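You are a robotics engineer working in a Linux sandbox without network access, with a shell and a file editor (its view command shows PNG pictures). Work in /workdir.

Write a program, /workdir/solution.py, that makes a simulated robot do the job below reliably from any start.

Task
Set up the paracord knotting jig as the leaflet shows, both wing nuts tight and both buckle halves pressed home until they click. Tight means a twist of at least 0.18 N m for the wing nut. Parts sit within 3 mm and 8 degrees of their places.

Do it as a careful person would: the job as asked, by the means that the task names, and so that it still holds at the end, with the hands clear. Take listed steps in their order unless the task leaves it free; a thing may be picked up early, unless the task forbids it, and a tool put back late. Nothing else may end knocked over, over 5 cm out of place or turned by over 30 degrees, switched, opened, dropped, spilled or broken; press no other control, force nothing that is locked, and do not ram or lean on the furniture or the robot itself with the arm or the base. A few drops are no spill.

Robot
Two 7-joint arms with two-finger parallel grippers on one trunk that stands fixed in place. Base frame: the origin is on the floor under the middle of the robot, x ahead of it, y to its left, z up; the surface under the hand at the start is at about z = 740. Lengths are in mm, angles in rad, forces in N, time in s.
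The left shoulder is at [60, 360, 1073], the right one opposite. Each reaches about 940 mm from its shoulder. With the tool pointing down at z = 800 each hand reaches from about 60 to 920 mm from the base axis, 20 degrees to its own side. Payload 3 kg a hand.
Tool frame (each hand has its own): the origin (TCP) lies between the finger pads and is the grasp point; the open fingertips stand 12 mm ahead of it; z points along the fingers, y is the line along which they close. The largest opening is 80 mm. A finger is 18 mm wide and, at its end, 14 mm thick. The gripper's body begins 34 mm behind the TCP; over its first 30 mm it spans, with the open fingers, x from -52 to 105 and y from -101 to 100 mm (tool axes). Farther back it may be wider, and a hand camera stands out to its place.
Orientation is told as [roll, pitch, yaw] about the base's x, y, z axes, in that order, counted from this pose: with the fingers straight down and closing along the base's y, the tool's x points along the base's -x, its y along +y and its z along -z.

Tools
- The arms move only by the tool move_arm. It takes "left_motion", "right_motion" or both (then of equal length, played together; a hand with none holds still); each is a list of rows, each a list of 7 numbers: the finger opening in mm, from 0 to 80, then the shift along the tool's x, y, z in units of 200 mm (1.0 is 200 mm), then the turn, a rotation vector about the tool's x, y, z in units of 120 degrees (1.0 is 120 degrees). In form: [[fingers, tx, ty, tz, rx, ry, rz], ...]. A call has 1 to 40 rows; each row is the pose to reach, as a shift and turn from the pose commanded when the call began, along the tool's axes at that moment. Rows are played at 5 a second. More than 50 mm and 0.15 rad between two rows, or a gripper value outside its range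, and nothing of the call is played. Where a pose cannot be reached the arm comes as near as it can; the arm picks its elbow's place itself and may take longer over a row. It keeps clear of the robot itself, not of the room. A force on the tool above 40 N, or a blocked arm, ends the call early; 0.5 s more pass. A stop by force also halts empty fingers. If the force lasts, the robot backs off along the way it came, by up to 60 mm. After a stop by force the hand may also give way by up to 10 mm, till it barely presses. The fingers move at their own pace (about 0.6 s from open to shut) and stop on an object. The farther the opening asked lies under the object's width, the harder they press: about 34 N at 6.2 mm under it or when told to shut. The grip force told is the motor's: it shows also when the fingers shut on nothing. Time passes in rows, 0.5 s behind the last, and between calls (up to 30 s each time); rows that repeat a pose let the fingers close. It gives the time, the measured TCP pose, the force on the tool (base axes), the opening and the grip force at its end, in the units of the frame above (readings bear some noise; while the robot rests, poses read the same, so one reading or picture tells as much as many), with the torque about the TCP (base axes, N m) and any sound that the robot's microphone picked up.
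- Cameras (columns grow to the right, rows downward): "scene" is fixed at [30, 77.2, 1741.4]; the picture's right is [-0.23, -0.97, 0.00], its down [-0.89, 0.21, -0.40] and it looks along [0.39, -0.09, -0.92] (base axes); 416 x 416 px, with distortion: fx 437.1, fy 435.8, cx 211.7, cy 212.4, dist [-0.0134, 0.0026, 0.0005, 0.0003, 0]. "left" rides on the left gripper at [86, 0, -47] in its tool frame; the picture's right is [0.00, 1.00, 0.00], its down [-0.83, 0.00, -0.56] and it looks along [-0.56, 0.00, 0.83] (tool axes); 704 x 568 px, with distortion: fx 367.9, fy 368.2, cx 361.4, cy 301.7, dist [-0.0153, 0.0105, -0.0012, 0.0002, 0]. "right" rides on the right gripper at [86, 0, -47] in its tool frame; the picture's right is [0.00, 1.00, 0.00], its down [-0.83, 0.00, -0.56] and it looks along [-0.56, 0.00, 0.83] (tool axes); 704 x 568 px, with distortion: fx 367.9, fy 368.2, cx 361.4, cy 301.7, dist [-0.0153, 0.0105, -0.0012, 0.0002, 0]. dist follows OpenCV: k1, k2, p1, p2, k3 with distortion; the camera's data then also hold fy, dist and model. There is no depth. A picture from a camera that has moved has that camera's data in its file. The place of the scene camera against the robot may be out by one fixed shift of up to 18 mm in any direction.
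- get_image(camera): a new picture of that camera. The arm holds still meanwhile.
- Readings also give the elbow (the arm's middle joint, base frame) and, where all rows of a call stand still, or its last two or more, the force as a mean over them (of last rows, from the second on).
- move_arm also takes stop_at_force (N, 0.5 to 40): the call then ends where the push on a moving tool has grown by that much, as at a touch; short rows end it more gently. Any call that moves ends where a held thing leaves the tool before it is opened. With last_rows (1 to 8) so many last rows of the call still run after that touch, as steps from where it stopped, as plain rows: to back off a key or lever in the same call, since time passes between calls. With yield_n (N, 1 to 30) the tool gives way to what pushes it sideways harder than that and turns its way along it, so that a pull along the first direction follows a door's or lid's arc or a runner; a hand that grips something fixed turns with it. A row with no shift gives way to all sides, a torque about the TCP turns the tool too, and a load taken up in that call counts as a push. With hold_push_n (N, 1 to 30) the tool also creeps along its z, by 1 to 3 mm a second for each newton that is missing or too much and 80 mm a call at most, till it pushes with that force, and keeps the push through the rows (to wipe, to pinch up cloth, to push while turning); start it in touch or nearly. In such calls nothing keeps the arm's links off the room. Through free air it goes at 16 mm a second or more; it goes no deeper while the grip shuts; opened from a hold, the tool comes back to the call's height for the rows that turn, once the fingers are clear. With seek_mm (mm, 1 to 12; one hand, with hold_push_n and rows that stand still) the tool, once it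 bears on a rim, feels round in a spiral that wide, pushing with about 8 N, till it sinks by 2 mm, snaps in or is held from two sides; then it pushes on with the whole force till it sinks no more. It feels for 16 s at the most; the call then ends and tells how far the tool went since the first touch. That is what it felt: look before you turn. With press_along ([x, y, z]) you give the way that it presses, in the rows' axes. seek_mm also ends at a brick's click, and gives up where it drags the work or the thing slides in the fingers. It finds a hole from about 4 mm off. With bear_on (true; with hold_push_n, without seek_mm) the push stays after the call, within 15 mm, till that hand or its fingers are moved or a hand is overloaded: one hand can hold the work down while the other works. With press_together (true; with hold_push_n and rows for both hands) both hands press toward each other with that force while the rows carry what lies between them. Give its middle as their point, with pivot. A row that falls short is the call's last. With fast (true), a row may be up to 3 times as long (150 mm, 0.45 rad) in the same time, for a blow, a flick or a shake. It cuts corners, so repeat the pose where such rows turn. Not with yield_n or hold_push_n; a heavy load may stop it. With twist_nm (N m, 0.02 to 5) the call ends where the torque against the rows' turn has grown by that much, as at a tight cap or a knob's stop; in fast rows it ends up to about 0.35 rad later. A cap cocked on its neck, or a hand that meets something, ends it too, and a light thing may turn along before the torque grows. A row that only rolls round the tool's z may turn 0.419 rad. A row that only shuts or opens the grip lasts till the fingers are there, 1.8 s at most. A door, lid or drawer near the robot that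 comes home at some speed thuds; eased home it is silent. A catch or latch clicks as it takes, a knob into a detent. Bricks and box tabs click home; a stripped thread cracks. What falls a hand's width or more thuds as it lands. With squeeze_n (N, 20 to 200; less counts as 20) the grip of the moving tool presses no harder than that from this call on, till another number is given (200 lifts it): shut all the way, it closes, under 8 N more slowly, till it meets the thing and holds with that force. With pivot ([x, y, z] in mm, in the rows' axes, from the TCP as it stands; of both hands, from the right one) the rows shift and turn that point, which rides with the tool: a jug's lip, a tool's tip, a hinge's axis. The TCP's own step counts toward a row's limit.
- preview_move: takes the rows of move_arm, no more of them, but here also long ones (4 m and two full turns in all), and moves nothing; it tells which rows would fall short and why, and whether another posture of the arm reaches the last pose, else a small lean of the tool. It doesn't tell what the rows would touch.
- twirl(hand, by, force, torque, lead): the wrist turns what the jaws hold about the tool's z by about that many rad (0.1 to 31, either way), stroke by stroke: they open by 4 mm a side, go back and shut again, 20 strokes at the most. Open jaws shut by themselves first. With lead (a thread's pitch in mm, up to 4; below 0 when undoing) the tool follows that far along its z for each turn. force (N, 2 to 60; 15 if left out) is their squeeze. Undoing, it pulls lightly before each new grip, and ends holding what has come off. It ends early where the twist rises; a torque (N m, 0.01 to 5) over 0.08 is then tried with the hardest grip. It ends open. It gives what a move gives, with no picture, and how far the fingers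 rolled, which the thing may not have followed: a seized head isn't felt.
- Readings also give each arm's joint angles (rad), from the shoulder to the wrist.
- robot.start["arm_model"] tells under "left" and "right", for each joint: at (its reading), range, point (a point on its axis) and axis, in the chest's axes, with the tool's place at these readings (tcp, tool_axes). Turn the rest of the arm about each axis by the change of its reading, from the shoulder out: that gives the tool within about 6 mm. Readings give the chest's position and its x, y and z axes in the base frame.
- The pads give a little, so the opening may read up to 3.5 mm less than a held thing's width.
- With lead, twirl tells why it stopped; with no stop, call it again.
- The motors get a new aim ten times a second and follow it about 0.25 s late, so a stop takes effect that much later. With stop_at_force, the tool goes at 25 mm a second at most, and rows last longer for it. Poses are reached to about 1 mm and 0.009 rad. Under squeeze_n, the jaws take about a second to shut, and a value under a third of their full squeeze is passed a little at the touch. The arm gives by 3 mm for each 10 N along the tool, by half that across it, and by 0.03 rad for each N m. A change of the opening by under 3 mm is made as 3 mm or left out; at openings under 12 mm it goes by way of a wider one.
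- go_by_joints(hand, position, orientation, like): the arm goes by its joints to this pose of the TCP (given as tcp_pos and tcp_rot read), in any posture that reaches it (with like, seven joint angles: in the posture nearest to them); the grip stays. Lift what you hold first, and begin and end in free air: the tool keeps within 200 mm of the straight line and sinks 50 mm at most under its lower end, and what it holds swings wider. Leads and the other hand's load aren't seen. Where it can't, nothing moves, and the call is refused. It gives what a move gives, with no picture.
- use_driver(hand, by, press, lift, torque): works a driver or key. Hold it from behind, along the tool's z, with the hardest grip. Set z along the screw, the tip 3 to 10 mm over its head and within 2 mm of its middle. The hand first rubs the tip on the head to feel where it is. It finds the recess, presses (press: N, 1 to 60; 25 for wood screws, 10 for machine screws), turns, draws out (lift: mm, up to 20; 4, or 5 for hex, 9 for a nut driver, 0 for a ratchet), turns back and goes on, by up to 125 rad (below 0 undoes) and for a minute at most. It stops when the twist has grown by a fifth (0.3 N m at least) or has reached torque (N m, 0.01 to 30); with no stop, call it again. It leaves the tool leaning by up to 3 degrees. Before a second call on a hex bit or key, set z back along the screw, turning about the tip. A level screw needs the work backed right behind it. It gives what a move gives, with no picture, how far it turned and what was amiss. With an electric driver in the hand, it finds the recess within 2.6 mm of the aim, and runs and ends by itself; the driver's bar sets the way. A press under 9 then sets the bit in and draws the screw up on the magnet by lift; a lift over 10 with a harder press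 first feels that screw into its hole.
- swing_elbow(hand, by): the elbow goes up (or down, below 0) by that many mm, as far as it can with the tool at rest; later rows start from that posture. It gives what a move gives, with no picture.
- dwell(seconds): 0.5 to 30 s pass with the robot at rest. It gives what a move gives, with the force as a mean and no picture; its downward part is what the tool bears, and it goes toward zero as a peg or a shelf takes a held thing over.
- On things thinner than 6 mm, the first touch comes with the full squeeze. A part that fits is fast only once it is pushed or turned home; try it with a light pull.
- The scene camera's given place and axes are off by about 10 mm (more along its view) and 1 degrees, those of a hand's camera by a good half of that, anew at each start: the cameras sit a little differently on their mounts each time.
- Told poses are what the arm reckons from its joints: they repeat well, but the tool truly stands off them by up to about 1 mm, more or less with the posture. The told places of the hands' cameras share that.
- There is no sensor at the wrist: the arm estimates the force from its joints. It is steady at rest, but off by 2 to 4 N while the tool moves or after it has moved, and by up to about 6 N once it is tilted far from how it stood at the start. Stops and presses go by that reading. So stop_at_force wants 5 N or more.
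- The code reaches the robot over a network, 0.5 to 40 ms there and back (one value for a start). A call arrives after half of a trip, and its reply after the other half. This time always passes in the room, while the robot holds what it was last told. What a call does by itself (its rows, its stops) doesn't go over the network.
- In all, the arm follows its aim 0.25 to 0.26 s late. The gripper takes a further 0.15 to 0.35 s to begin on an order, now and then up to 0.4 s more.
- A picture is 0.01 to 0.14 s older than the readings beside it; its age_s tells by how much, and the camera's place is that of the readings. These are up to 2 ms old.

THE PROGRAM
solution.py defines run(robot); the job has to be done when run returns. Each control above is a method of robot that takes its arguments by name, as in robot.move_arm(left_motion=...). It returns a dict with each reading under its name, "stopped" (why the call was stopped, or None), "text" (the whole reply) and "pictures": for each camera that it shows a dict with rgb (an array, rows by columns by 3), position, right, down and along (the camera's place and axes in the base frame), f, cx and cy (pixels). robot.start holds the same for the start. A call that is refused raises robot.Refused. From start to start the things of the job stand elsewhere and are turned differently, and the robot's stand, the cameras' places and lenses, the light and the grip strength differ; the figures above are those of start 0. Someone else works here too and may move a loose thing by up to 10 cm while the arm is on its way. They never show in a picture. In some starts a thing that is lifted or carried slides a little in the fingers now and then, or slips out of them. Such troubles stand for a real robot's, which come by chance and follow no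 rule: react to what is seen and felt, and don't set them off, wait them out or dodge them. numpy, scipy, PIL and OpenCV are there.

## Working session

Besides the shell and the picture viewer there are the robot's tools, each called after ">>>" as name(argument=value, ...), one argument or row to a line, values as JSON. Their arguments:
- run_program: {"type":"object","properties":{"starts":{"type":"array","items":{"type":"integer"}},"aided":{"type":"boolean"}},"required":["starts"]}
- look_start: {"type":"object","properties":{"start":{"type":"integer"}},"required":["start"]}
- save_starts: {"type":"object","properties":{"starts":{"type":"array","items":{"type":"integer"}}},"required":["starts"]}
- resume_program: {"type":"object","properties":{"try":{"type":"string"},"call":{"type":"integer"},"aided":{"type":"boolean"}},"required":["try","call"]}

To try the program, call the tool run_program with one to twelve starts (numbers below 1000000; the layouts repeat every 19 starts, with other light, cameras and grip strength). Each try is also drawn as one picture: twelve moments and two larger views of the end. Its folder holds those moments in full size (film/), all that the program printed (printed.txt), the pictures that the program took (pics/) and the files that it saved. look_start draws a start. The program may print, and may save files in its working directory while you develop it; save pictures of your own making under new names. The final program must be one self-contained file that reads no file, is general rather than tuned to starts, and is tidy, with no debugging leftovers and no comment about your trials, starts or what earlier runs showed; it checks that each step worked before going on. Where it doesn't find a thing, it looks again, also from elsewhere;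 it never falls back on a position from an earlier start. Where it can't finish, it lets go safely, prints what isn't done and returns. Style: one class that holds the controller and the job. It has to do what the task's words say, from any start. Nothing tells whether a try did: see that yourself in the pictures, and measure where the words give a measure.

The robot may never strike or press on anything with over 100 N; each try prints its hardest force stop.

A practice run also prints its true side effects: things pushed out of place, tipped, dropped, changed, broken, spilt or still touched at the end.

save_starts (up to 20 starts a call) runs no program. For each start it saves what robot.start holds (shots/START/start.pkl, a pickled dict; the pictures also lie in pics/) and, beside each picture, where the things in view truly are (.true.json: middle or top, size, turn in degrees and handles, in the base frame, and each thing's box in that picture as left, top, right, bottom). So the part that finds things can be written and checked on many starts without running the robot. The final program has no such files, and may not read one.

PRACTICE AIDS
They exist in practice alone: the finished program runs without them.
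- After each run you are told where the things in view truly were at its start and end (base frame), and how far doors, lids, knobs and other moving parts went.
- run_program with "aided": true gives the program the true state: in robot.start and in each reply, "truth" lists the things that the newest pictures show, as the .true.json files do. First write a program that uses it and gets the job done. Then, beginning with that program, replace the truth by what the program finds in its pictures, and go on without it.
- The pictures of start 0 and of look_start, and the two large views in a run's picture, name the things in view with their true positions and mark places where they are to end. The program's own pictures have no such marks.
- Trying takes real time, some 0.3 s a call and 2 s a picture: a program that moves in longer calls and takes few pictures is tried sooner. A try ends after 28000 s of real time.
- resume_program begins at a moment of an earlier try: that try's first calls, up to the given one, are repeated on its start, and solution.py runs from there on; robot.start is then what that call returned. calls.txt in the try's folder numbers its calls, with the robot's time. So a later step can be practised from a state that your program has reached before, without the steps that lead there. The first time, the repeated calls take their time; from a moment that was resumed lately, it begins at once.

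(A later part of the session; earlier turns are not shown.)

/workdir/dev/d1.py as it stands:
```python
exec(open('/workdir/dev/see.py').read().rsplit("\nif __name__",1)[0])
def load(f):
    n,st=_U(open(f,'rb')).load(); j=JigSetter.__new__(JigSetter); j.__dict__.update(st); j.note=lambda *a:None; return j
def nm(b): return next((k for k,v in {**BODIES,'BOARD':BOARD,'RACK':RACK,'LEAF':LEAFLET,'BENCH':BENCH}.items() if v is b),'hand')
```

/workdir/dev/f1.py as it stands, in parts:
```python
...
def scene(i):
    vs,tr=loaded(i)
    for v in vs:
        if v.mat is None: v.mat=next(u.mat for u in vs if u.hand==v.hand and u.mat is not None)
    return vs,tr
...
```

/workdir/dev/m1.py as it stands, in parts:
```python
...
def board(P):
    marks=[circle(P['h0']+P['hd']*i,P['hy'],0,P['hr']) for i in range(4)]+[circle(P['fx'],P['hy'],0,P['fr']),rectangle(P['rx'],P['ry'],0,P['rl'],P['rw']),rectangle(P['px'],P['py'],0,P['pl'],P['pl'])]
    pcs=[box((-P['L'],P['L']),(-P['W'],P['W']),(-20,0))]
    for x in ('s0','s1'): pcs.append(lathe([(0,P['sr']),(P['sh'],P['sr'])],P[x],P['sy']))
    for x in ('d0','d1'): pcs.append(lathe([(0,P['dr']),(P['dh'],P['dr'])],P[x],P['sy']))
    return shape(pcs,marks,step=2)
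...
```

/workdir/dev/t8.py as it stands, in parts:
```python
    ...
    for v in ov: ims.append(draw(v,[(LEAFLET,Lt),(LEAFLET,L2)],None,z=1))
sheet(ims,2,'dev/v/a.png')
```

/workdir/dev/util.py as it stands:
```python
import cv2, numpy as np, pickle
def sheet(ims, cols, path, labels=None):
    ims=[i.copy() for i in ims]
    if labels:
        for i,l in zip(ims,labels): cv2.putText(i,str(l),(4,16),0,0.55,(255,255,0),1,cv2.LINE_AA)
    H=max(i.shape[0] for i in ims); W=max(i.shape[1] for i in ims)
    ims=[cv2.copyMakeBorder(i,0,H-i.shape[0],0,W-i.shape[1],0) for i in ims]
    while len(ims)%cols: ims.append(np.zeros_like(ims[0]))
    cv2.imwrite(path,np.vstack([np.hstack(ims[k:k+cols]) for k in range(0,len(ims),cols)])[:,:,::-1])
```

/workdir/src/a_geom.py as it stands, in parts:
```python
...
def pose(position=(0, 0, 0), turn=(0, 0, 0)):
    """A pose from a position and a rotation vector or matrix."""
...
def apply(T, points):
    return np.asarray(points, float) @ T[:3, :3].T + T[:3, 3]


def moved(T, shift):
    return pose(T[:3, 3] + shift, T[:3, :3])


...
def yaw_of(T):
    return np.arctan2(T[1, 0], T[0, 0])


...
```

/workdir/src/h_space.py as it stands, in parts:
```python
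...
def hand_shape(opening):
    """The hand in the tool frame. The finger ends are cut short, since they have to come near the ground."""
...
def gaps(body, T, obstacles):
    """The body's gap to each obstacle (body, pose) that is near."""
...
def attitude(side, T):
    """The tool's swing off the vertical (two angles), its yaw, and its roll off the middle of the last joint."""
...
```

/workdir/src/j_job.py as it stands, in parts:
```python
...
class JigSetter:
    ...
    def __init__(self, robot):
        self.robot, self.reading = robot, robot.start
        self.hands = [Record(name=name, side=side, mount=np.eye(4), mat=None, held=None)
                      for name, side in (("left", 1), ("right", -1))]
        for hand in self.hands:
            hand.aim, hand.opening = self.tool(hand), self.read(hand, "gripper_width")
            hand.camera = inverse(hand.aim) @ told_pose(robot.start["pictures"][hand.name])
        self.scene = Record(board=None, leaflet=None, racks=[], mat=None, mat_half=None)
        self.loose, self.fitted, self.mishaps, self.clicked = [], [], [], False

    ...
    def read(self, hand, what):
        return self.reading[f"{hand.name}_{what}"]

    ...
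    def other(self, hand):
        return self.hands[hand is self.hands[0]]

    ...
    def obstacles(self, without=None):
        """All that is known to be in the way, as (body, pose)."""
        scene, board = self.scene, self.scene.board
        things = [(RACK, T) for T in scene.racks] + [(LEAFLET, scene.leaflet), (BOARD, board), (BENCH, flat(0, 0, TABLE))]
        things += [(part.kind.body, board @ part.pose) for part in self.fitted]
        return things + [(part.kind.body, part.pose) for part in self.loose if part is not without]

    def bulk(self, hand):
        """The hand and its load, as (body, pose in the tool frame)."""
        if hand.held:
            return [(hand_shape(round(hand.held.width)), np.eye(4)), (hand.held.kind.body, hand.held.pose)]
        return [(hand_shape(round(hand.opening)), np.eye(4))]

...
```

```bash
cd /workdir && cut -c1-200 runs/029_start1/log.txt
```

```text
   4    6.0 found 0.72 0.59 [595.79 129.68 740.  ]
  32   55.3 stock [522. 135.] 2 red74 blu68 rod68 spa74 bal62 col82 col64 ora66 pur60 peg65 peg63 peg61 peg59 fid57 rod58 rod55 rod54 rod52 win61 win60 MISSING []
  32   55.3 == 0 red block
  32   55.3 plan red block [338. 254. 740.] left cost 2.95 lean 0.00 yaw 1.24
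  43  102.1 load 0.72 [0.37 0.06 0.05] [-0.1  0.1  0.1] -0.2
  45  106.1 lower 29.54 [  0.45   0.05 -29.54]
   [46 move_arm] the left tool went since the first touch: [0.2, 1.2, -29.9] / stopped in row 3 (left hand): it sank and bears again, or is held from two sides
  46  110.8 feel -0.46 [-0.79 -0.39  0.47]
  49  113.6 shows 0.78 0.97 [-0.1  0.3  0.2] [ 0.  -0.3  0.2]
  49  113.6 == 1 blue block
  49  113.6 plan blue block [335.  54. 740.] left cost 2.35 lean 0.00 yaw -1.17
  60  130.8 load 0.61 [-0.24 -0.04  0.14] [ 0.1 -0.1 -0.1] 0.3
  62  137.0 lower -0.11 [ 0.35 -0.    0.11]
  65  140.1 shows 0.75 0.96 [ 0.   0.1 -0.3] [ 0.1 -0.2  0. ]
  65  140.1 == 2 collar
  65  140.1 plan collar [701. 462. 740.] left cost 2.85 lean 0.00 yaw -0.00
  75  160.4 load 0.79 [-0.02  0.02  0.24] [-0.  0. -0.] 0.2
  79  166.6 lower 3.45 [ 0.28 -0.51 -3.45]
   [80 move_arm] the left tool went since the first touch: [-0.3, -1.9, -0.1] / stopped in row 3 (left hand): it sank and bears again, or is held from two sides
  80  172.1 feel -0.05 [ 1.69 -0.88  0.05]
  83  175.0 shows 0.93 1.0 [-0.1  0.2  0.2] [ 0.1 -0.   0. ]
  83  175.0 == 3 collar
  83  175.0 plan collar [556. -99. 740.] left cost 4.85 lean 0.00 yaw -2.09
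  93  197.4 load 0.83 [-0.39 -0.    0.39] [-0.   0.1  0. ] 0.5
  97  203.7 lower 3.37 [ 0.28 -0.28 -3.37]
   [98 move_arm] the left tool went since the first touch: [-3.3, -1.7, -0.2] / stopped in row 3 (left hand): it sank and bears again, or is held from two sides
  98  210.3 feel -0.63 [ 3.57 -2.02  0.62]
 101  213.2 board 0.68 [ 2.06 -2.48  0.  ] [ 0.  0. -1.]
 101  213.2 shows 0.92 1.0 [0.5 0.1 0.2] [ 0.  0. -0.]
 101  213.2 == 4 wing nut
 101  213.2 plan wing nut [339. -47. 747.] left cost 6.38 lean 0.35 yaw -2.31
 103  218.7 confirm 0.48 [-0.23 -0.11] True
Trying again: the wing nut is not in the left hand
 130  266.8 stock [520. 132.] 2 rod66 spa70 bal62 ora70 pur62 peg68 peg61 peg59 peg58 fid53 rod64 rod61 rod60 rod52 win67 win60 MISSING []
 130  266.8 == 4 wing nut
 130  266.8 plan wing nut [353. -34. 740.] left cost 4.28 lean 0.00 yaw -0.27
 141  317.2 load 0.5 [ 1.71 -0.06 -1.6 ] [-0.   0.1 -1.4] -2.3
 145  322.8 lower 6.28 [ 0.49  0.39 -6.28]
   [219 move_arm] stopped in row 7 (left hand): the torque grew by the amount asked
   [220 move_arm] stopped in row 8 (left hand): the torque grew by the amount asked
 220  515.5 twist True 0.59
 221  516.7 strokes 12 True
 223  518.4 shows 0.26 0.86 [0.3 0.4 0.2] [ 0.1  0.  -0.4]
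 223  518.4 == 5 wing nut
 223  518.4 plan wing nut [483. 536. 747.] left cost 2.70 lean 0.18 yaw -1.05
 236  542.3 plan wing nut [356. -15. 747.] right cost 3.78 lean 0.50 yaw 0.52
 240  553.9 confirm 0.48 [0.41 3.39] False
 240  553.9 plan wing nut [357. -12. 747.] left cost 3.29 lean 0.00 yaw -1.02
 254  583.3 plan wing nut [356. -15. 747.] right cost 3.78 lean 0.50 yaw 0.52
 258  593.9 confirm 0.49 [ 0.52 -0.1 ] False
 271  614.9 plan wing nut [348. -20. 740.] left cost 1.94 lean 0.00 yaw -1.57
   [272 move_arm] stops so far: 1 / stopped in row 9 (right hand): the arm was blocked (arm near the robot's body)
Trying again: the right hand did not get there: stopped in row 9 (right hand): the arm was blocked (arm near the robot's body); the commanded pose is now the measured one
 294  657.3 stock [518. 130.] 2 rod74 spa69 bal61 ora68 pur62 peg67 peg66 peg58 peg56 fid68 rod62 rod61 rod56 rod54 win63 MISSING []
 294  657.3 == 5 wing nut
 294  657.3 plan wing nut [345. -21. 740.] left cost 1.95 lean 0.00 yaw -1.77
 305  708.3 load 0.47 [ 1.69  0.19 -1.79] [-0.   0.  -0.6] -2.4
 305  708.3 base 0.6 [ 0.18  0.6  -0.34] [ 0.   0.  -0.1]
 307  711.6 lower 6.51 [ 0.53 -0.05 -6.51]
   [372 move_arm] stopped in row 10 (left hand): the torque grew by the amount asked
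   [373 move_arm] stopped in row 3 (left hand): the torque grew by the amount asked
 373  891.1 twist True 0.35
 374  892.3 strokes 12 True
 376  894.0 shows 0.31 0.87 [0.1 0.8 0.3] [0.  0.  1.5]
 376  894.0 == 6 orange buckle
 376  894.0 plan orange buckle [ 483. -117.  745.] right cost 4.37 lean 0.00 yaw 1.05
 391  920.7 plan orange buckle [364. -31. 745.] right cost 3.38 lean 0.30 yaw 2.62
 400  934.8 load 0.54 [ 0.52 -0.16 -1.45] [-0.  -1.6 -0. ] -1.5
 410  957.5 load 0.53 [ 1.04 -0.07 -0.15] [-0.   0.   0.2] -0.9
 414  964.0 lower 1.57 [ 0.55 -0.34 -1.57]
   [415 move_arm] heard: snap
 415  965.8 press 18 True 0.07 [-6.2, 2.9, 19.7]
 416  967.5 unload 0.07 [-0.1, 0.6, 0.1]
 419  970.4 shows 0.54 0.93 [-0.3 -0.3  0.1] [0.1 0.4 0.4]
 419  970.4 == 7 purple buckle
 419  970.4 plan purple buckle [ 676. -194.  745.] right cost 1.38 lean 0.00 yaw 0.96
 436  999.7 plan purple buckle [361. -29. 745.] right cost 3.55 lean 0.30 yaw 2.62
 447 1018.5 load 0.68 [-1.09  0.03  2.2 ] [-0.1 14.4  0. ] 2.5
 457 1041.8 load 0.39 [ 3.    0.22 -2.05] [-0.1  0.6 -0. ] -3.6
 459 1045.9 lower 4.39 [-0.43 -0.   -4.39]
 460 1047.7 press 18 False 3.59 [-5.5, 1.8, 16.4]
   [461 move_arm] heard: snap
 461 1049.4 press 30 True 1.89 [-4.0, 3.7, 28.6]
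 462 1051.1 unload 1.89 [3.6, -1.0, 2.0]
 465 1053.8 shows 0.45 1.0 [-0.1  0.4  0.8] [-0.1 -0.1  0.2]
 465 1053.8 == 8 rod block
 465 1053.8 plan rod block [362. 154. 740.] left cost 1.79 lean 0.00 yaw 0.23
 475 1070.0 load 0.68 [-0.89 -0.04  0.3 ] [-0.3 -0.2  0.1] 0.9
 478 1075.1 lower -0.2 [0.03 0.38 0.2 ]
 481 1078.0 shows 0.0 0.0 [0. 0. 0.] [ 0.  0. -0.]
 481 1078.0 == 9 ball
 481 1078.0 plan ball [410. -61. 740.] right cost 1.48 lean 0.00 yaw -0.00
 493 1101.7 load 0.7 [ 1.12 -0.09 -1.14] [0. 0. 0.] -1.5
 493 1101.7 base 0.0 [ 0.  0. -0.] [ 0.  0. -0.]
 495 1104.8 lower 0.83 [-0.59 -0.78 -0.82]
 498 1107.7 shows 0.0 0.0 [0. 0. 0.] [0. 0. 0.]
 498 1107.7 == 10 rod
 498 1107.7 plan rod [531. 386. 745.] left cost 0.69 lean 0.00 yaw -0.79
Trying again: no clear way for the left hand
 526 1158.1 board 0.46 [2.96 1.71 0.  ] [0. 0. 0.]
 534 1172.2 board 0.25 [5.27 1.72 0.  ] [0.  0.  0.8]
 534 1172.2 board 0.34 [18.92  3.38  0.  ] [0.  0.  0.1]
 534 1172.2 board 0.22 [19.01  1.92  0.  ] [0.  0.  0.8]
 534 1172.2 board 0.22 [19.08  1.64  0.  ] [0.  0.  0.9]
Trying again: the board is not where it was
 548 1193.9 board 0.28 [0.65 0.78 0.  ] [0.  0.  0.9]
 548 1193.9 board 0.25 [26.47  1.09  0.  ] [0.  0.  1.1]
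 548 1193.9 board 0.38 [26.21  2.59  0.  ] [ 0.   0.  -0.1]
 548 1193.9 board 0.25 [26.4   1.17  0.  ] [0.  0.  1.1]
Trying again: the board is not where it was
   [561 move_arm] the left wrist leant on something, up to 27 N / heard: click / stops so far: 2 / stopped in row 8 (left hand): the arm was blocked (hand on something outside)
Trying again: the left hand did not get there: stopped in row 8 (left hand): the arm was blocked (hand on something outside); the commanded pose is now the measured one
   [563 move_arm] the left wrist leant on something, up to 41 N / hardest press of base, trunk or arm so far: 41 N / stops so far: 3 / stopped in row 7 (left hand): the arm was blocked (hand on someth
   [564 move_arm] hardest press of base, trunk or arm so far: 41 N
   [565 move_arm] hardest press of base, trunk or arm so far: 41 N
   [566 move_arm] hardest press of base, trunk or arm so far: 41 N
   [567 go_by_joints] hardest press of base, trunk or arm so far: 41 N
   [568 move_arm] hardest press of base, trunk or arm so far: 41 N
   [569 go_by_joints] hardest press of base, trunk or arm so far: 41 N
   [570 move_arm] hardest press of base, trunk or arm so far: 41 N
   [572 move_arm] hardest press of base, trunk or arm so far: 41 N
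   [574 move_arm] hardest press of base, trunk or arm so far: 41 N
 575 1236.9 board 0.25 [-4.44  1.47  0.  ] [0.  0.  0.6]
 575 1236.9 board 0.22 [18.88  1.21  0.  ] [ 0.   0.  -0.8]
 575 1236.9 board 0.2 [20.74 -2.13  0.  ] [ 0.  0. -2.]
 575 1236.9 board 0.25 [-4.44  1.47  0.  ] [0.  0.  0.6]
Trying again: the board is not where it was
   [576 move_arm] hardest press of base, trunk or arm so far: 41 N
 577 1240.4 board 0.24 [1.25 0.42 0.  ] [0.  0.  0.7]
 577 1240.4 board 0.17 [-31.23   1.06   0.  ] [ 0.   0.  -0.5]
 577 1240.4 board 0.27 [-30.63   0.69   0.  ] [0.  0.  0.9]
 577 1240.4 board 0.27 [-30.78   0.79   0.  ] [0.  0.  0.7]
CRASH Traceback (most recent call last):
  File "solution.py", line 1595, in run
    try: experiment(job)
         ~~~~~~~~~~^^^^^
  File "solution.py", line 1603, in experiment
    j.run()
    ~~~~~^^
  File "solution.py", line 1518, in run
    self.inspect()
    ~~~~~~~~~~~~^^
  File "solution.py", line 1470, in inspect
    self.gauge_board(view)
    ~~~~~~~~~~~~~~~~^^^^^^
  File "solution.py", line 1118, in gauge_board
    raise RuntimeError("the board is not where it was")
RuntimeError: the board is not where it was
```

View /workdir/runs/029_start1/film.png

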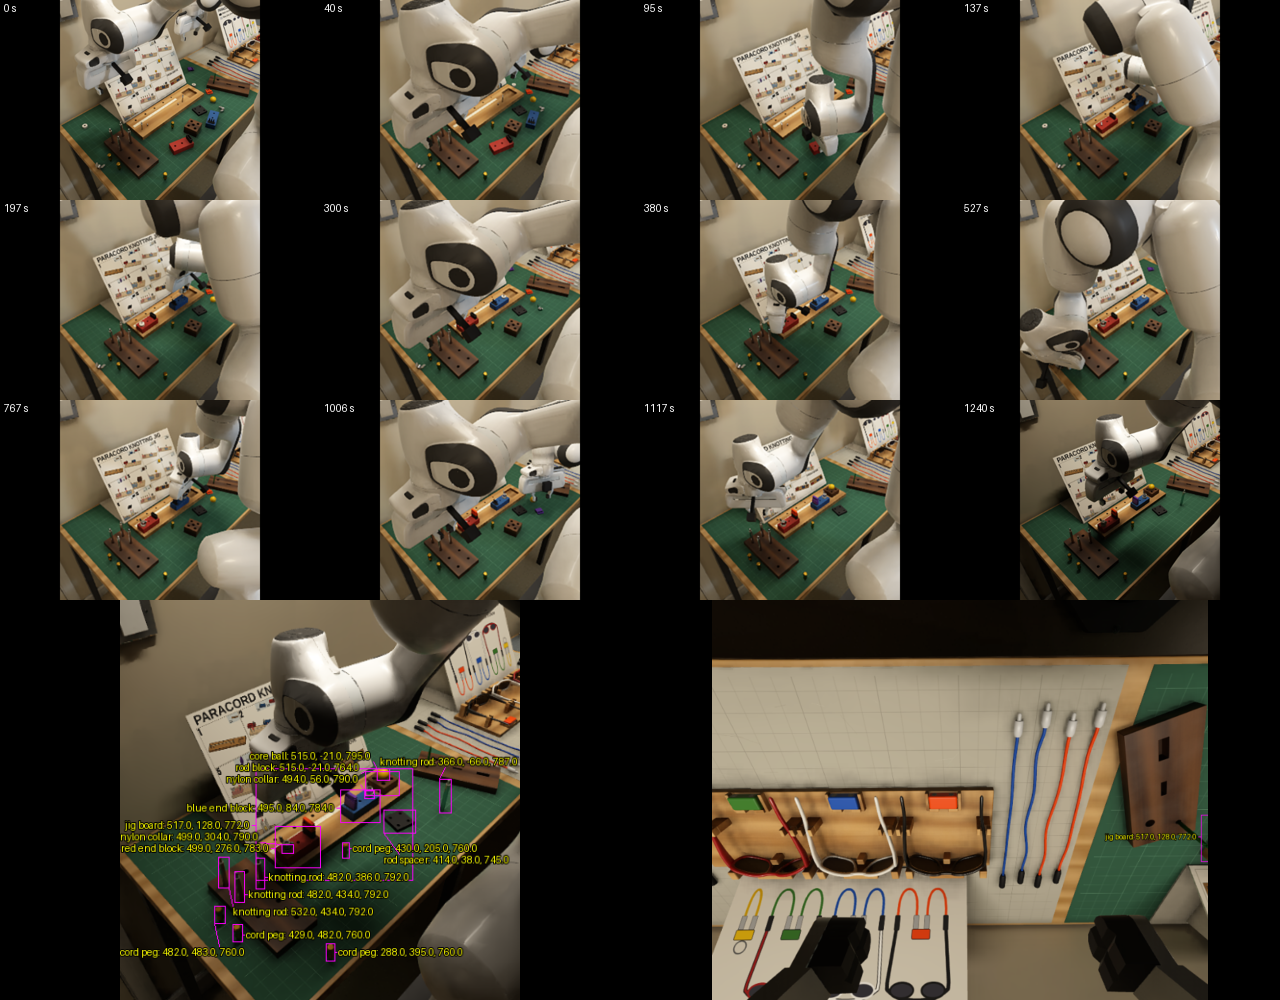

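```bash
cd /workdir && export OMP_NUM_THREADS=1 OPENBLAS_NUM_THREADS=1 && sed -n '3,$p' runs/029_start2/log.txt | grep -v "shows\|confirm\|hardest press" | cut -c1-190 | sed -n 1,75p; echo ------; grep -v "shows\|confirm" runs/029_start3/log.txt | cut -c1-190 | sed -n '3,80p'; cat /tmp/p1.txt
```

```text
  32   53.5 == 0 red block
  32   53.5 plan red block [369. 104. 741.] right cost 1.62 lean 0.00 yaw 1.76
  41   97.5 load 0.54 [-0.07 -0.12 -0.18] [ 0.1  0.2 -0.4] -0.1
  43  104.0 lower -0.03 [-0.51 -0.07  0.03]
  46  106.8 == 1 blue block
  46  106.8 plan blue block [ 426. -219.  741.] right cost 0.44 lean 0.00 yaw 1.00
  60  130.8 plan blue block [411. 145. 741.] right cost 3.06 lean 0.00 yaw 0.52
  69  146.9 load 0.81 [-0.52 -0.03  0.05] [ 0.   0.2 -0.3] 0.5
  73  155.1 lower 0.35 [-0.09 -0.35 -0.35]
  76  158.2 == 2 collar
  76  158.2 plan collar [686. 267. 741.] left cost 2.66 lean 0.00 yaw -1.31
  87  178.6 load 0.77 [-0.75  0.01  0.59] [-0.   0.2 -0. ] 0.9
  91  183.9 lower 16.65 [ -0.26  -0.22 -16.65]
   [92 move_arm] the left tool went since the first touch: [-0.2, 0.3, -16.4] / stopped in row 3 (left hand): it sank and bears again, or is held from two sides
  92  186.8 feel -0.05 [ 0.43 -0.15  0.04]
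  95  189.8 == 3 collar
  95  189.8 plan collar [ 455. -126.  741.] right cost 2.78 lean 0.00 yaw -0.00
 107  209.7 load 0.85 [-0.51  0.03  0.34] [-0.   0.1 -0. ] 0.6
 110  215.1 lower 0.62 [ 0.57 -0.   -0.62]
 113  217.7 == 4 wing nut
 113  217.7 plan wing nut [320. -98. 748.] right cost 3.75 lean 0.50 yaw -0.21
 128  244.3 plan wing nut [ 314. -196.  748.] right cost 4.07 lean 0.50 yaw 3.17
 144  267.2 plan wing nut [371.  85. 741.] left cost 4.45 lean 0.00 yaw -1.57
 156  291.9 load 0.49 [ 1.86  0.07 -1.67] [0.  0.1 0.8] -2.5
 160  297.4 lower 6.25 [-0.19  0.11 -6.25]
   [227 move_arm] stopped in row 9 (left hand): the torque grew by the amount asked
   [228 move_arm] stopped in row 3 (left hand): the torque grew by the amount asked
 228  482.1 twist True 0.5
 229  483.0 strokes 12 True
 231  484.7 == 5 wing nut
 231  484.7 plan wing nut [ 431. -175.  741.] right cost 1.75 lean 0.00 yaw 1.05
 235  493.0 plan wing nut [ 472. -119.  741.] right cost 7.44 lean 0.00 yaw 1.19
 246  511.1 load 0.54 [ 2.18 -0.18 -2.04] [-0.   0.1 -0.9] -3.0
 250  516.7 lower 5.78 [ 0.07  0.02 -5.78]
   [263 move_arm] stopped in row 21 (right hand): the torque grew by the amount asked
 264  556.0 twist False -1.55
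   [304 move_arm] stopped in row 19 (right hand): the torque grew by the amount asked
 305  664.6 twist False -1.37
   [316 move_arm] stopped in row 10 (right hand): the torque grew by the amount asked
 317  696.3 twist False -0.03
   [325 move_arm] stopped in row 9 (right hand): the torque grew by the amount asked
   [326 move_arm] stopped in row 4 (right hand): the torque grew by the amount asked
 326  715.2 twist True 0.51
 327  716.3 strokes 12 True
 329  718.0 == 6 orange buckle
 329  718.0 plan orange buckle [ 704. -292.  746.] right cost 1.95 lean 0.00 yaw 2.36
Trying again: no clear way for the right hand
 351  756.8 stock [562. -25.] 2 rod76 spa68 bal75 ora68 pur66 peg64 peg62 peg55 peg54 fid75 rod54 rod51 rod49 rod47 MISSING []
 351  756.8 == 6 orange buckle
 351  756.8 plan orange buckle [ 704. -293.  746.] right cost 4.31 lean 0.52 yaw 2.37
Trying again: no clear way for the right hand
 373  821.1 stock [562. -25.] 2 rod70 spa69 bal80 ora74 pur82 peg65 peg61 peg60 peg59 fid68 rod71 rod65 rod64 rod62 MISSING []
 373  821.1 == 6 orange buckle
 373  821.1 plan orange buckle [ 704. -292.  746.] right cost 5.03 lean -0.70 yaw -0.79
Trying again: no clear way for the right hand
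   [386 move_arm] the left wrist leant on something, up to 9 N / heard: click
 395  887.5 stock [562. -25.] 2 rod67 spa74 bal76 ora72 pur60 peg71 peg64 peg61 peg60 fid86 rod56 rod51 rod47 rod44 MISSING []
 395  887.5 == 6 orange buckle
 395  887.5 plan orange buckle [ 704. -292.  746.] right cost 6.55 lean 0.52 yaw 0.78
Trying again: no clear way for the right hand
   [399 move_arm] the right wrist leant on something, up to 16 N / stops so far: 1 / stopped in row 7 (right hand): the arm was blocked (hand on something outside)
 417  952.8 stock [562. -25.] 2 rod68 spa79 bal87 ora74 pur77 peg59 peg59 peg56 peg54 fid77 rod71 rod68 rod62 rod58 MISSING []
 417  952.8 == 6 orange buckle
 417  952.8 plan orange buckle [ 704. -292.  746.] right cost 7.83 lean 0.18 yaw 2.35
Trying again: no clear way for the right hand
CRASH Traceback (most recent call last):
  File "solution.py", line 1595, in run
    try: experiment(job)
         ~~~~~~~~~~^^^^^
  File "solution.py", line 1603, in experiment
    j.run()
    ~~~~~^^
  File "solution.py", line 1518, in run
    self.inspect()
    ~~~~~~~~~~~~^^
------
  32   55.2 == 0 red block
  32   55.2 plan red block [500.  46. 740.] left cost 1.85 lean 0.00 yaw -1.20
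  46  106.3 plan red block [461.  34. 740.] right cost 1.45 lean 0.00 yaw 2.09
  57  125.2 load 0.75 [-0.   -0.01 -0.46] [-0.  -0.1  0. ] -0.3
  60  132.4 lower -0.32 [-0.07 -0.1   0.32]
  63  135.5 == 1 blue block
  63  135.5 plan blue block [ 404. -255.  740.] right cost 0.90 lean 0.00 yaw 0.89
  65  139.5 plan blue block [ 452. -215.  740.] right cost 1.07 lean 0.00 yaw 0.90
  75  154.4 load 0.85 [-0.13  0.01 -0.34] [-0.   0.1 -0.2] -0.0
  77  160.3 lower 0.11 [ 0.28 -0.1  -0.11]
  80  163.1 == 2 collar
  80  163.1 plan collar [ 378. -128.  740.] right cost 3.46 lean 0.00 yaw -0.52
  91  183.4 load 0.77 [ 0.01 -0.02 -0.1 ] [-0. -0. -0.] -0.1
  95  189.8 lower -0.38 [-0.29  0.23  0.38]
  98  192.4 == 3 collar
  98  192.4 plan collar [611. 292. 740.] left cost 5.01 lean 0.00 yaw -2.09
 111  218.9 load 0.87 [-0.36 -0.05 -0.36] [-0.   0.1  0. ] 0.1
 111  218.9 base 0.54 [-1.3  -0.2   0.34] [0. 0. 0.]
 115  225.3 lower 0.57 [-0.29  0.56 -0.57]
 118  227.9 == 4 wing nut
 118  227.9 plan wing nut [ 489. -266.  747.] right cost 5.25 lean 0.35 yaw 2.01
 135  257.9 plan wing nut [481.  13. 740.] left cost 5.49 lean 0.00 yaw 0.52
 146  281.8 load 0.42 [ 0.71  0.14 -1.46] [-0.   0.2  0.1] -1.4
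 146  281.8 board 0.73 [-2.69  0.13  0.  ] [0. 0. 0.]
 148  285.0 lower 6.47 [ 0.39 -0.06 -6.47]
   [217 move_arm] stopped in row 8 (left hand): the torque grew by the amount asked
   [218 move_arm] stopped in row 3 (left hand): the torque grew by the amount asked
 218  465.5 twist True 0.53
 219  466.6 strokes 12 True
 221  468.3 == 5 wing nut
 221  468.3 plan wing nut [750. 192. 747.] left cost 4.10 lean 0.18 yaw -1.63
 233  489.1 plan wing nut [485.  46. 747.] right cost 6.08 lean 0.18 yaw 1.05
 250  518.4 plan wing nut [480.  18. 740.] right cost 2.07 lean 0.00 yaw 0.52
 260  535.8 load 0.5 [ 1.82 -0.05 -1.85] [ 0.  -0.1  0. ] -2.5
 264  541.2 lower 5.96 [ 0.3  -0.16 -5.95]
   [284 move_arm] stopped in row 4 (right hand): the torque grew by the amount asked
 285  594.4 twist False 0.83
   [307 move_arm] stopped in row 6 (right hand): the torque grew by the amount asked
 308  659.6 twist False 0.55
   [320 move_arm] stopped in row 17 (right hand): the torque grew by the amount asked
 321  700.2 twist False -1.04
   [334 move_arm] stopped in row 22 (right hand): the torque grew by the amount asked
 335  740.7 twist False -1.74
   [340 move_arm] stopped in row 11 (right hand): the torque grew by the amount asked
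   [341 move_arm] stopped in row 4 (right hand): the torque grew by the amount asked
 341  754.4 twist True 0.3
 342  755.5 strokes 12 True
 344  757.2 == 6 orange buckle
 344  757.2 plan orange buckle [ 437. -409.  745.] right cost 1.50 lean 0.00 yaw 0.86
 357  778.9 plan orange buckle [453.  50. 745.] left cost 5.07 lean 0.20 yaw -1.05
 370  800.8 load 0.57 [ 0.47 -0.06 -1.52] [-0.  -0.1  0.1] -1.5
 382  827.7 load 0.51 [-0.01  0.13  0.3 ] [ 0.   0.5 -0.1] 0.2
 386  833.9 lower 1.89 [ 0.76 -0.11 -1.89]
   [387 move_arm] heard: snap
 387  835.6 press 18 True 0.19 [-5.6, -4.1, 18.1]
 388  837.3 unload 0.19 [0.7, 0.7, 2.2]
 391  840.2 == 7 purple buckle
 391  840.2 plan purple buckle [ 424. -156.  745.] right cost 3.69 lean 0.30 yaw 1.14
 401  853.8 load 0.73 [-2.85  0.04  4.01] [-0.1 20.7  0.1] 5.0
Trying again: the left hand did not get there: stopped in row 4 (left hand): the force on the tool changed by as much as was asked; the commanded pose now lies on the row's line, as far alon
Trying again: there is no place to put the purple buckle down
Trying again: there is no place to put the purple buckle down
Trying again: there is no place to put the purple buckle down
Trying again: there is no place to put the purple buckle down
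   [434 move_arm] heard: thud, thud
Not done: the purple buckle is not fitted
Not done: the rod block is not fitted
Not done: the ball is not fitted
Not done: the rod is not fitted
Not done: the rod is not fitted
Not done: the rod is not fitted
Not done: the rod is not fitted
Not done: the spacer is not fitted
Not done: the peg is not fitted
Not done: the peg is not fitted
Not done: the peg is not fitted
Not done: the peg is not fitted
Not done: the fid is not fitted
0 red:r blu:r col:l col:r win:l+18>l win:r+18>>l+50>r ora:rn+30 pur:FAIL the purple buckle cannot be reached rod:r+35 bal:r-18 rod:l rod:l rod:l rod:l spa:r peg:r peg:l peg:l-18 peg:l fid:r 38
16 red:l>>l-18 blu:r col:l col:r win:l+50>l win:r>>l+35>r ora:FAIL the orange buckle cannot be reached pur:l+30 rod:r bal:r rod:l+18 rod:l+35 rod:l rod:l+18 spa:r peg:l peg:l peg:l-18 peg:l fid:r 26
8 red:l-18 blu:l col:l col:l win:l+18>l win:l>>r+50>l ora:r>>r+30 pur:r+30 rod:l bal:r-35(13) rod:l rod:l rod:l rod:l spa:r+18 peg:l peg:l peg:l-18 peg:l-18 fid:r 87
15 red:l blu:l col:r col:l win:l+50>r win:ln-44(12)>l ora:l+30 pur:r+30 rod:l bal:l rod:l rod:l rod:l rod:l spa:r+18>>l peg:l peg:l+18 peg:l-18 peg:l-18 fid:r 37
6 red:l-18 blu:l col:l col:l+18 win:l+35>l win:r+50>r ora:r+30 pur:r>>r+30 rod:r bal:r rod:l+18 rod:l+35 rod:l rod:l+18 spa:r peg:l peg:l peg:l-18 peg:l fid:r 18
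2 red:r blu:r>>r col:l col:r win:r+50>l win:r+50>r ora:r>>r+30 pur:r>>r+30 rod:r bal:r rod:l rod:l rod:l rod:l spa:r peg:l peg:l peg:l-18 peg:l fid:r 30
3 red:l>>r blu:r col:r col:l win:r+35>l win:l+18>>r+18>r ora:r>>l+30 pur:r+30 rod:r bal:r rod:r rod:r rod:r rod:r+18 spa:r peg:r peg:l peg:l-18 peg:l fid:r 31
4 red:l>>r blu:r col:l col:r win:r+18>l win:l>>r+35>r ora:r+30 pur:l+30 rod:r bal:r rod:l rod:l rod:l rod:l spa:r peg:l peg:l peg:l-18 peg:l fid:r 40
5 red:l>>r blu:r col:l col:r win:l+50>r win:l-18>>r+50>r ora:r+30 pur:r+30 rod:r+18 bal:r rod:l rod:l rod:l rod:l spa:r peg:l peg:l peg:l-18 peg:r fid:r 33
7 red:r blu:l col:r col:r win:l+35>r win:l-60>l ora:r+18>>r+20 pur:r+30 rod:l bal:r rod:l rod:l rod:l rod:l spa:r peg:l peg:l peg:l-18 peg:l-35 fid:r 32
9 red:l>>r blu:r>>r col:r col:r win:l-78>l win:r-44(10)>l ora:r-18>>r+30 pur:l+20 rod:l bal:l rod:l rod:l rod:l rod:l+52>>r spa:r peg:l peg:r peg:l-35 peg:l(9) fid:r 34
10 red:l blu:r>>l col:l col:r win:r+35>l win:rn+50(10)>l ora:r>>r+30 pur:r+30 rod:r bal:r rod:l rod:l rod:l rod:l spa:r peg:l peg:l peg:l-18 peg:l fid:r 29
11 red:r blu:r col:l col:r win:r+50>l win:l-18>>r+35>r ora:r-35>>r+30 pur:r+30 rod:r bal:r rod:l rod:l rod:l rod:l spa:r peg:l peg:l peg:l-18 peg:l fid:r 30
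12 red:l>>l blu:r>>r col:r col:l win:r+35>l win:l+35>r ora:r+30 pur:r+30 rod:r bal:r rod:r rod:r+18 rod:l rod:r+18 spa:r peg:r peg:l peg:l-18 peg:l fid:r 29
13 red:r blu:r>>r col:l col:r win:r>>l+18>l win:l-52>>r+18>r ora:r+30 pur:r+30 rod:r bal:l rod:l rod:l rod:l rod:l spa:r peg:l peg:l peg:r-18 peg:l fid:r 43
14 red:l>>ln blu:r col:r col:l win:l+35>r win:FAIL there is no place to put the wing nut down ora:l+30 pur:l+30 rod:l bal:l rod:l rod:l rod:l rod:l spa:l peg:l peg:l peg:l+18 peg:l+18 fid:r 45
17 red:r blu:l col:l col:r win:l>>l+35>l win:rn+35>>r+35>r ora:r-18>>l+20 pur:r+30 rod:r bal:r rod:l rod:l rod:l rod:l spa:r peg:l peg:l peg:l-18 peg:l-35 fid:r 34
18 red:r blu:r>>r col:l col:l win:l+50>r win:l+50>r ora:r>>r+30 pur:r>>r+30 rod:r bal:r rod:l rod:l rod:l rod:l spa:r peg:l peg:l peg:l-35 peg:l fid:r 35
1 red:l blu:l col:l col:l win:l+35>l win:l+18>>r+35>l ora:r>>r+30 pur:r>>l+30 rod:l bal:r rod:l rod:l rod:l rod:l spa:l peg:l peg:l peg:l-18 peg:l-35 fid:l 41
```

```bash
cd /workdir && export OMP_NUM_THREADS=1 OPENBLAS_NUM_THREADS=1 && python - <<'EOF'
exec(open('/workdir/dev/lib.py').read())
for i in range(19):
    sc,ch=pickle.load(open(f'dev/v/F{i}.pkl','rb'))
    c=apply(sc.mat,[(a*sc.mat_half[0],b*sc.mat_half[1],0) for a in (1,-1) for b in (1,-1)])
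    print(i,sc.board[:2,3].round(),'mat x',c[:,0].min().round(),c[:,0].max().round(),'y',c[:,1].min().round(),c[:,1].max().round(),'leaf',sc.leaflet[:2,3].round(),'far part',max(T[0,3] for n,s,T,w in ch).round())
EOF
sed -n 559,565p runs/029_start1/calls.txt | cut -c1-250; sed -n 398,400p runs/029_start2/calls.txt | cut -c1-250
```

```text
0 [560. -24.] mat x 314.0 830.0 y -426.0 378.0 leaf [647. -24.] far part 669.0
1 [522. 136.] mat x 264.0 780.0 y -278.0 526.0 leaf [596. 126.] far part 700.0
2 [560. -25.] mat x 314.0 830.0 y -427.0 377.0 leaf [640. -39.] far part 704.0
3 [610. -75.] mat x 364.0 880.0 y -477.0 327.0 leaf [697. -75.] far part 750.0
4 [560. -26.] mat x 314.0 830.0 y -428.0 376.0 leaf [640.  44.] far part 687.0
5 [510.  25.] mat x 264.0 780.0 y -377.0 427.0 leaf [591.  52.] far part 692.0
6 [710.  25.] mat x 464.0 980.0 y -377.0 427.0 leaf [788.  26.] far part 844.0
7 [510.  25.] mat x 264.0 776.0 y -377.0 427.0 leaf [596.  26.] far part 645.0
8 [510. 125.] mat x 264.0 780.0 y -277.0 527.0 leaf [595. 169.] far part 593.0
9 [510.  25.] mat x 264.0 780.0 y -377.0 427.0 leaf [588.   8.] far part 628.0
10 [610.  25.] mat x 364.0 880.0 y -377.0 427.0 leaf [698. -29.] far part 630.0
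11 [560. -24.] mat x 314.0 830.0 y -426.0 378.0 leaf [642. -23.] far part 713.0
12 [610. -75.] mat x 364.0 880.0 y -477.0 327.0 leaf [689. -68.] far part 772.0
13 [510. -25.] mat x 264.0 780.0 y -427.0 377.0 leaf [597. -45.] far part 671.0
14 [547.  -5.] mat x 317.0 829.0 y -379.0 425.0 leaf [647.  11.] far part 740.0
15 [496.  90.] mat x 266.0 778.0 y -276.0 528.0 leaf [594. 146.] far part 723.0
16 [710.  26.] mat x 464.0 980.0 y -376.0 428.0 leaf [797.  26.] far part 879.0
17 [510.  25.] mat x 264.0 780.0 y -377.0 427.0 leaf [599.  36.] far part 608.0
18 [511.  26.] mat x 265.0 777.0 y -376.0 428.0 leaf [594.  18.] far part 619.0
559 1212.7 s move_arm
560 1212.7 s get_image
561 1215.5 s move_arm
562 1216.3 s move_arm
563 1219.7 s move_arm
564 1220.4 s move_arm
565 1222.9 s move_arm
398 921.8 s move_arm
399 924.3 s move_arm
400 925.2 s move_arm
```

```bash
cd /workdir && export OMP_NUM_THREADS=1 && ls shots | head -30 | tr '\n' ' '; ls runs/029_start1 runs/029_start1/film | tr '\n' ' '; python - <<'EOF'
exec(open('/workdir/dev/lib.py').read())
ims=[]
for i in (0,1,2,6,8,12,14,16):
    s=pickle.load(open(f'shots/{i}/start.pkl','rb')); im=np.ascontiguousarray(np.array(s['pictures']['scene']['rgb'],np.uint8)); cv2.putText(im,str(i),(3,400),0,0.8,(255,255,0),2); ims.append(im)
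sheet(ims,4,'dev/v/a.png')
EOF
```

```text
0 1 10 11 12 13 14 15 16 17 18 2 3 4 5 6 7 8 9 runs/029_start1: calls.txt ck101.pkl ck108.pkl ck130.pkl ck223.pkl ck272.pkl ck294.pkl ck32.pkl ck376.pkl ck419.pkl ck465.pkl ck481.pkl ck49.pkl ck498.pkl ck507.pkl ck534.pkl ck548.pkl ck561.pkl ck65.pkl ck83.pkl film film.png log.txt notes.pkl pics printed.txt solution.py  runs/029_start1/film: 00_0s.png 01_40s.png 02_95s.png 03_137s.png 04_197s.png 05_300s.png 06_380s.png 07_527s.png 08_767s.png 09_1006s.png 10_1117s.png 11_1240s.png 
```

View /workdir/dev/v/a.png

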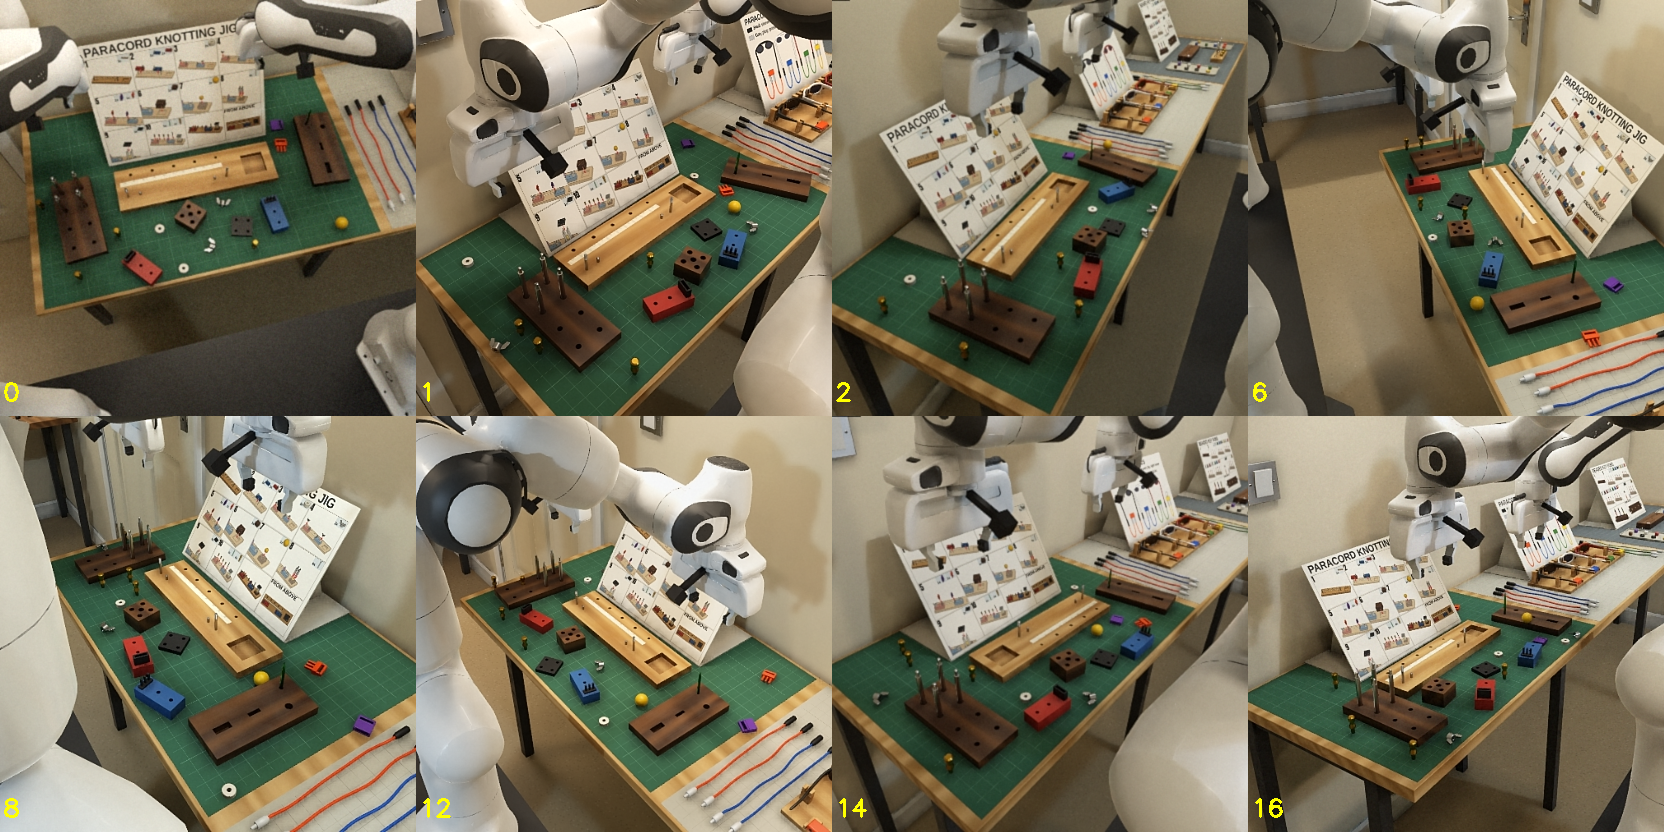

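```bash
cd /workdir && export OMP_NUM_THREADS=1 OPENBLAS_NUM_THREADS=1 && cat > dev/t9.py <<'EOF'
exec(open('/workdir/dev/d1.py').read())
j=load('runs/029_start1/ck561.pkl'); h=j.hands[0]; P=apply(h.aim,np.vstack(hand_shape(80).pieces)); print('contact',h.aim[:3,3],P[P[:,0].argmax()],'leaf',j.scene.leaflet[:2,3],j.reading['left_elbow'])
j=load('runs/029_start1/ck272.pkl'); h=j.hands[1]; print('blocked',h.aim[:3,3],attitude(-1,h.aim),j.reading['right_joint angles'],j.reading['right_elbow'])
j=load('runs/029_start1/ck108.pkl'); h=j.hands[0]; print('nut',h.aim[:3,3],h.opening,j.reading['left_gripper_width'],j.reading['text'][-200:])
def why(j,hand,goal):
    idle=j.other(hand); obstacles = j.obstacles() + [(body, idle.aim @ at) for body, at in j.bulk(idle)]
    def room(T): return min((gaps(body,T@at,[o]).min().round(1),nm(body),nm(o[0])) for body,at in j.bulk(hand) for o in obstacles)
    print('start',hand.aim[:3,3],room(hand.aim)); 
    for dz in (0,10,20,40,60,100,150): print(' goal+',dz,room(moved(goal,Z*dz)),' start+',room(moved(hand.aim,Z*dz)))
j=load('runs/029_start1/ck507.pkl'); why(j,j.hands[0],j.mishaps[-1][1]); print(j.mishaps[-1][1][:3,3],attitude(1,j.mishaps[-1][1]),attitude(1,j.hands[0].aim))
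for p in j.fitted: print(p.kind.name,p.pose[:3,3],round(yaw_of(p.pose),2))
j=load(sorted(glob.glob('runs/029_start2/ck33*.pkl'))[0] if glob.glob('runs/029_start2/ck33*.pkl') else 'runs/029_start2/ck329.pkl'); print(len(j.mishaps)); why(j,j.hands[1],j.mishaps[-1][1])
EOF
python dev/t9.py; python dev/see.py 029_start1 481r 493r 447r 534r; cp dev/v/a.png dev/v/b.png; python dev/see.py 029_start3 401r:0,110 401:0,110
```

```text
contact [630.8 380.9 970.9] [ 808.16  381.25 1220.18] leaf [595.44 129.56] [265.1, 368.0, 1327.1]
blocked [ 384.1 -130.3  890.7] (array([ 0.  , -0.61,  2.21]), np.float64(0.8078252079968138)) [-0.737, -0.576, 1.415, 2.929, -0.73, -0.225, -0.668] [-4.9, -191.1, 1345.0]
nut [353.01 -32.41 807.99] 26.4 28.1 lbow: [-121.1, -336.0, 1344.1]
left joints allow a turn about the tool's z of: [2.793, -4.189]
chest position: [0.2, 0.2, 1073.3]
chest axes: [[1.0, 0.0, -0.0001], [0.0, 1.0, 0.0], [0.0001, 0.0, 1.0]]
start [531.53 386.36 873.06] (np.float64(24.6), 'hand', 'rod')
 goal+ 0 (np.float64(2.7), 'rod', 'ball')  start+ (np.float64(24.6), 'hand', 'rod')
 goal+ 10 (np.float64(8.9), 'rod', 'ball')  start+ (np.float64(99.0), 'hand', 'BENCH')
 goal+ 20 (np.float64(16.5), 'rod', 'ball')  start+ (np.float64(99.0), 'hand', 'BENCH')
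 goal+ 40 (np.float64(99.0), 'hand', 'BENCH')  start+ (np.float64(99.0), 'hand', 'BENCH')
 goal+ 60 (np.float64(99.0), 'hand', 'BENCH')  start+ (np.float64(99.0), 'hand', 'BENCH')
 goal+ 100 (np.float64(99.0), 'hand', 'BENCH')  start+ (np.float64(99.0), 'hand', 'BENCH')
 goal+ 150 (np.float64(99.0), 'hand', 'BENCH')  start+ (np.float64(99.0), 'hand', 'BENCH')
[499.41 -30.44 872.92] (array([ 0.  , -0.  , -0.25]), np.float64(1.265100044899219)) (array([ 0.  , -0.  , -0.79]), np.float64(-0.05584862465238327))
red block [-147.  -22.    0.] 0.0
blue block [ 45. -22.   0.] 3.14
collar [-175.  -22.   26.] 1.05
collar [ 73. -22.  26.] 0.0
wing nut [-175.  -22.   35.] -0.3
wing nut [ 73. -22.  35.] -1.02
orange buckle [-114.   -22.    30.5] 0.0
purple buckle [ 12. -22.  30.] 0.0
rod block [150.   0. -14.] -1.57
ball [150.     0.    20.68] 1.05
1
start [540.5 -98.2 864.7] (np.float64(66.6), 'hand', 'LEAF')
 goal+ 0 (np.float64(0.1), 'hand', 'LEAF')  start+ (np.float64(66.6), 'hand', 'LEAF')
 goal+ 10 (np.float64(-2.9), 'hand', 'LEAF')  start+ (np.float64(71.9), 'hand', 'LEAF')
 goal+ 20 (np.float64(-5.9), 'hand', 'LEAF')  start+ (np.float64(77.2), 'hand', 'LEAF')
 goal+ 40 (np.float64(-11.9), 'hand', 'LEAF')  start+ (np.float64(87.8), 'hand', 'LEAF')
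 goal+ 60 (np.float64(-18.6), 'hand', 'LEAF')  start+ (np.float64(98.5), 'hand', 'LEAF')
 goal+ 100 (np.float64(-22.1), 'hand', 'LEAF')  start+ (np.float64(99.0), 'hand', 'BENCH')
 goal+ 150 (np.float64(11.0), 'hand', 'LEAF')  start+ (np.float64(99.0), 'hand', 'BENCH')
```

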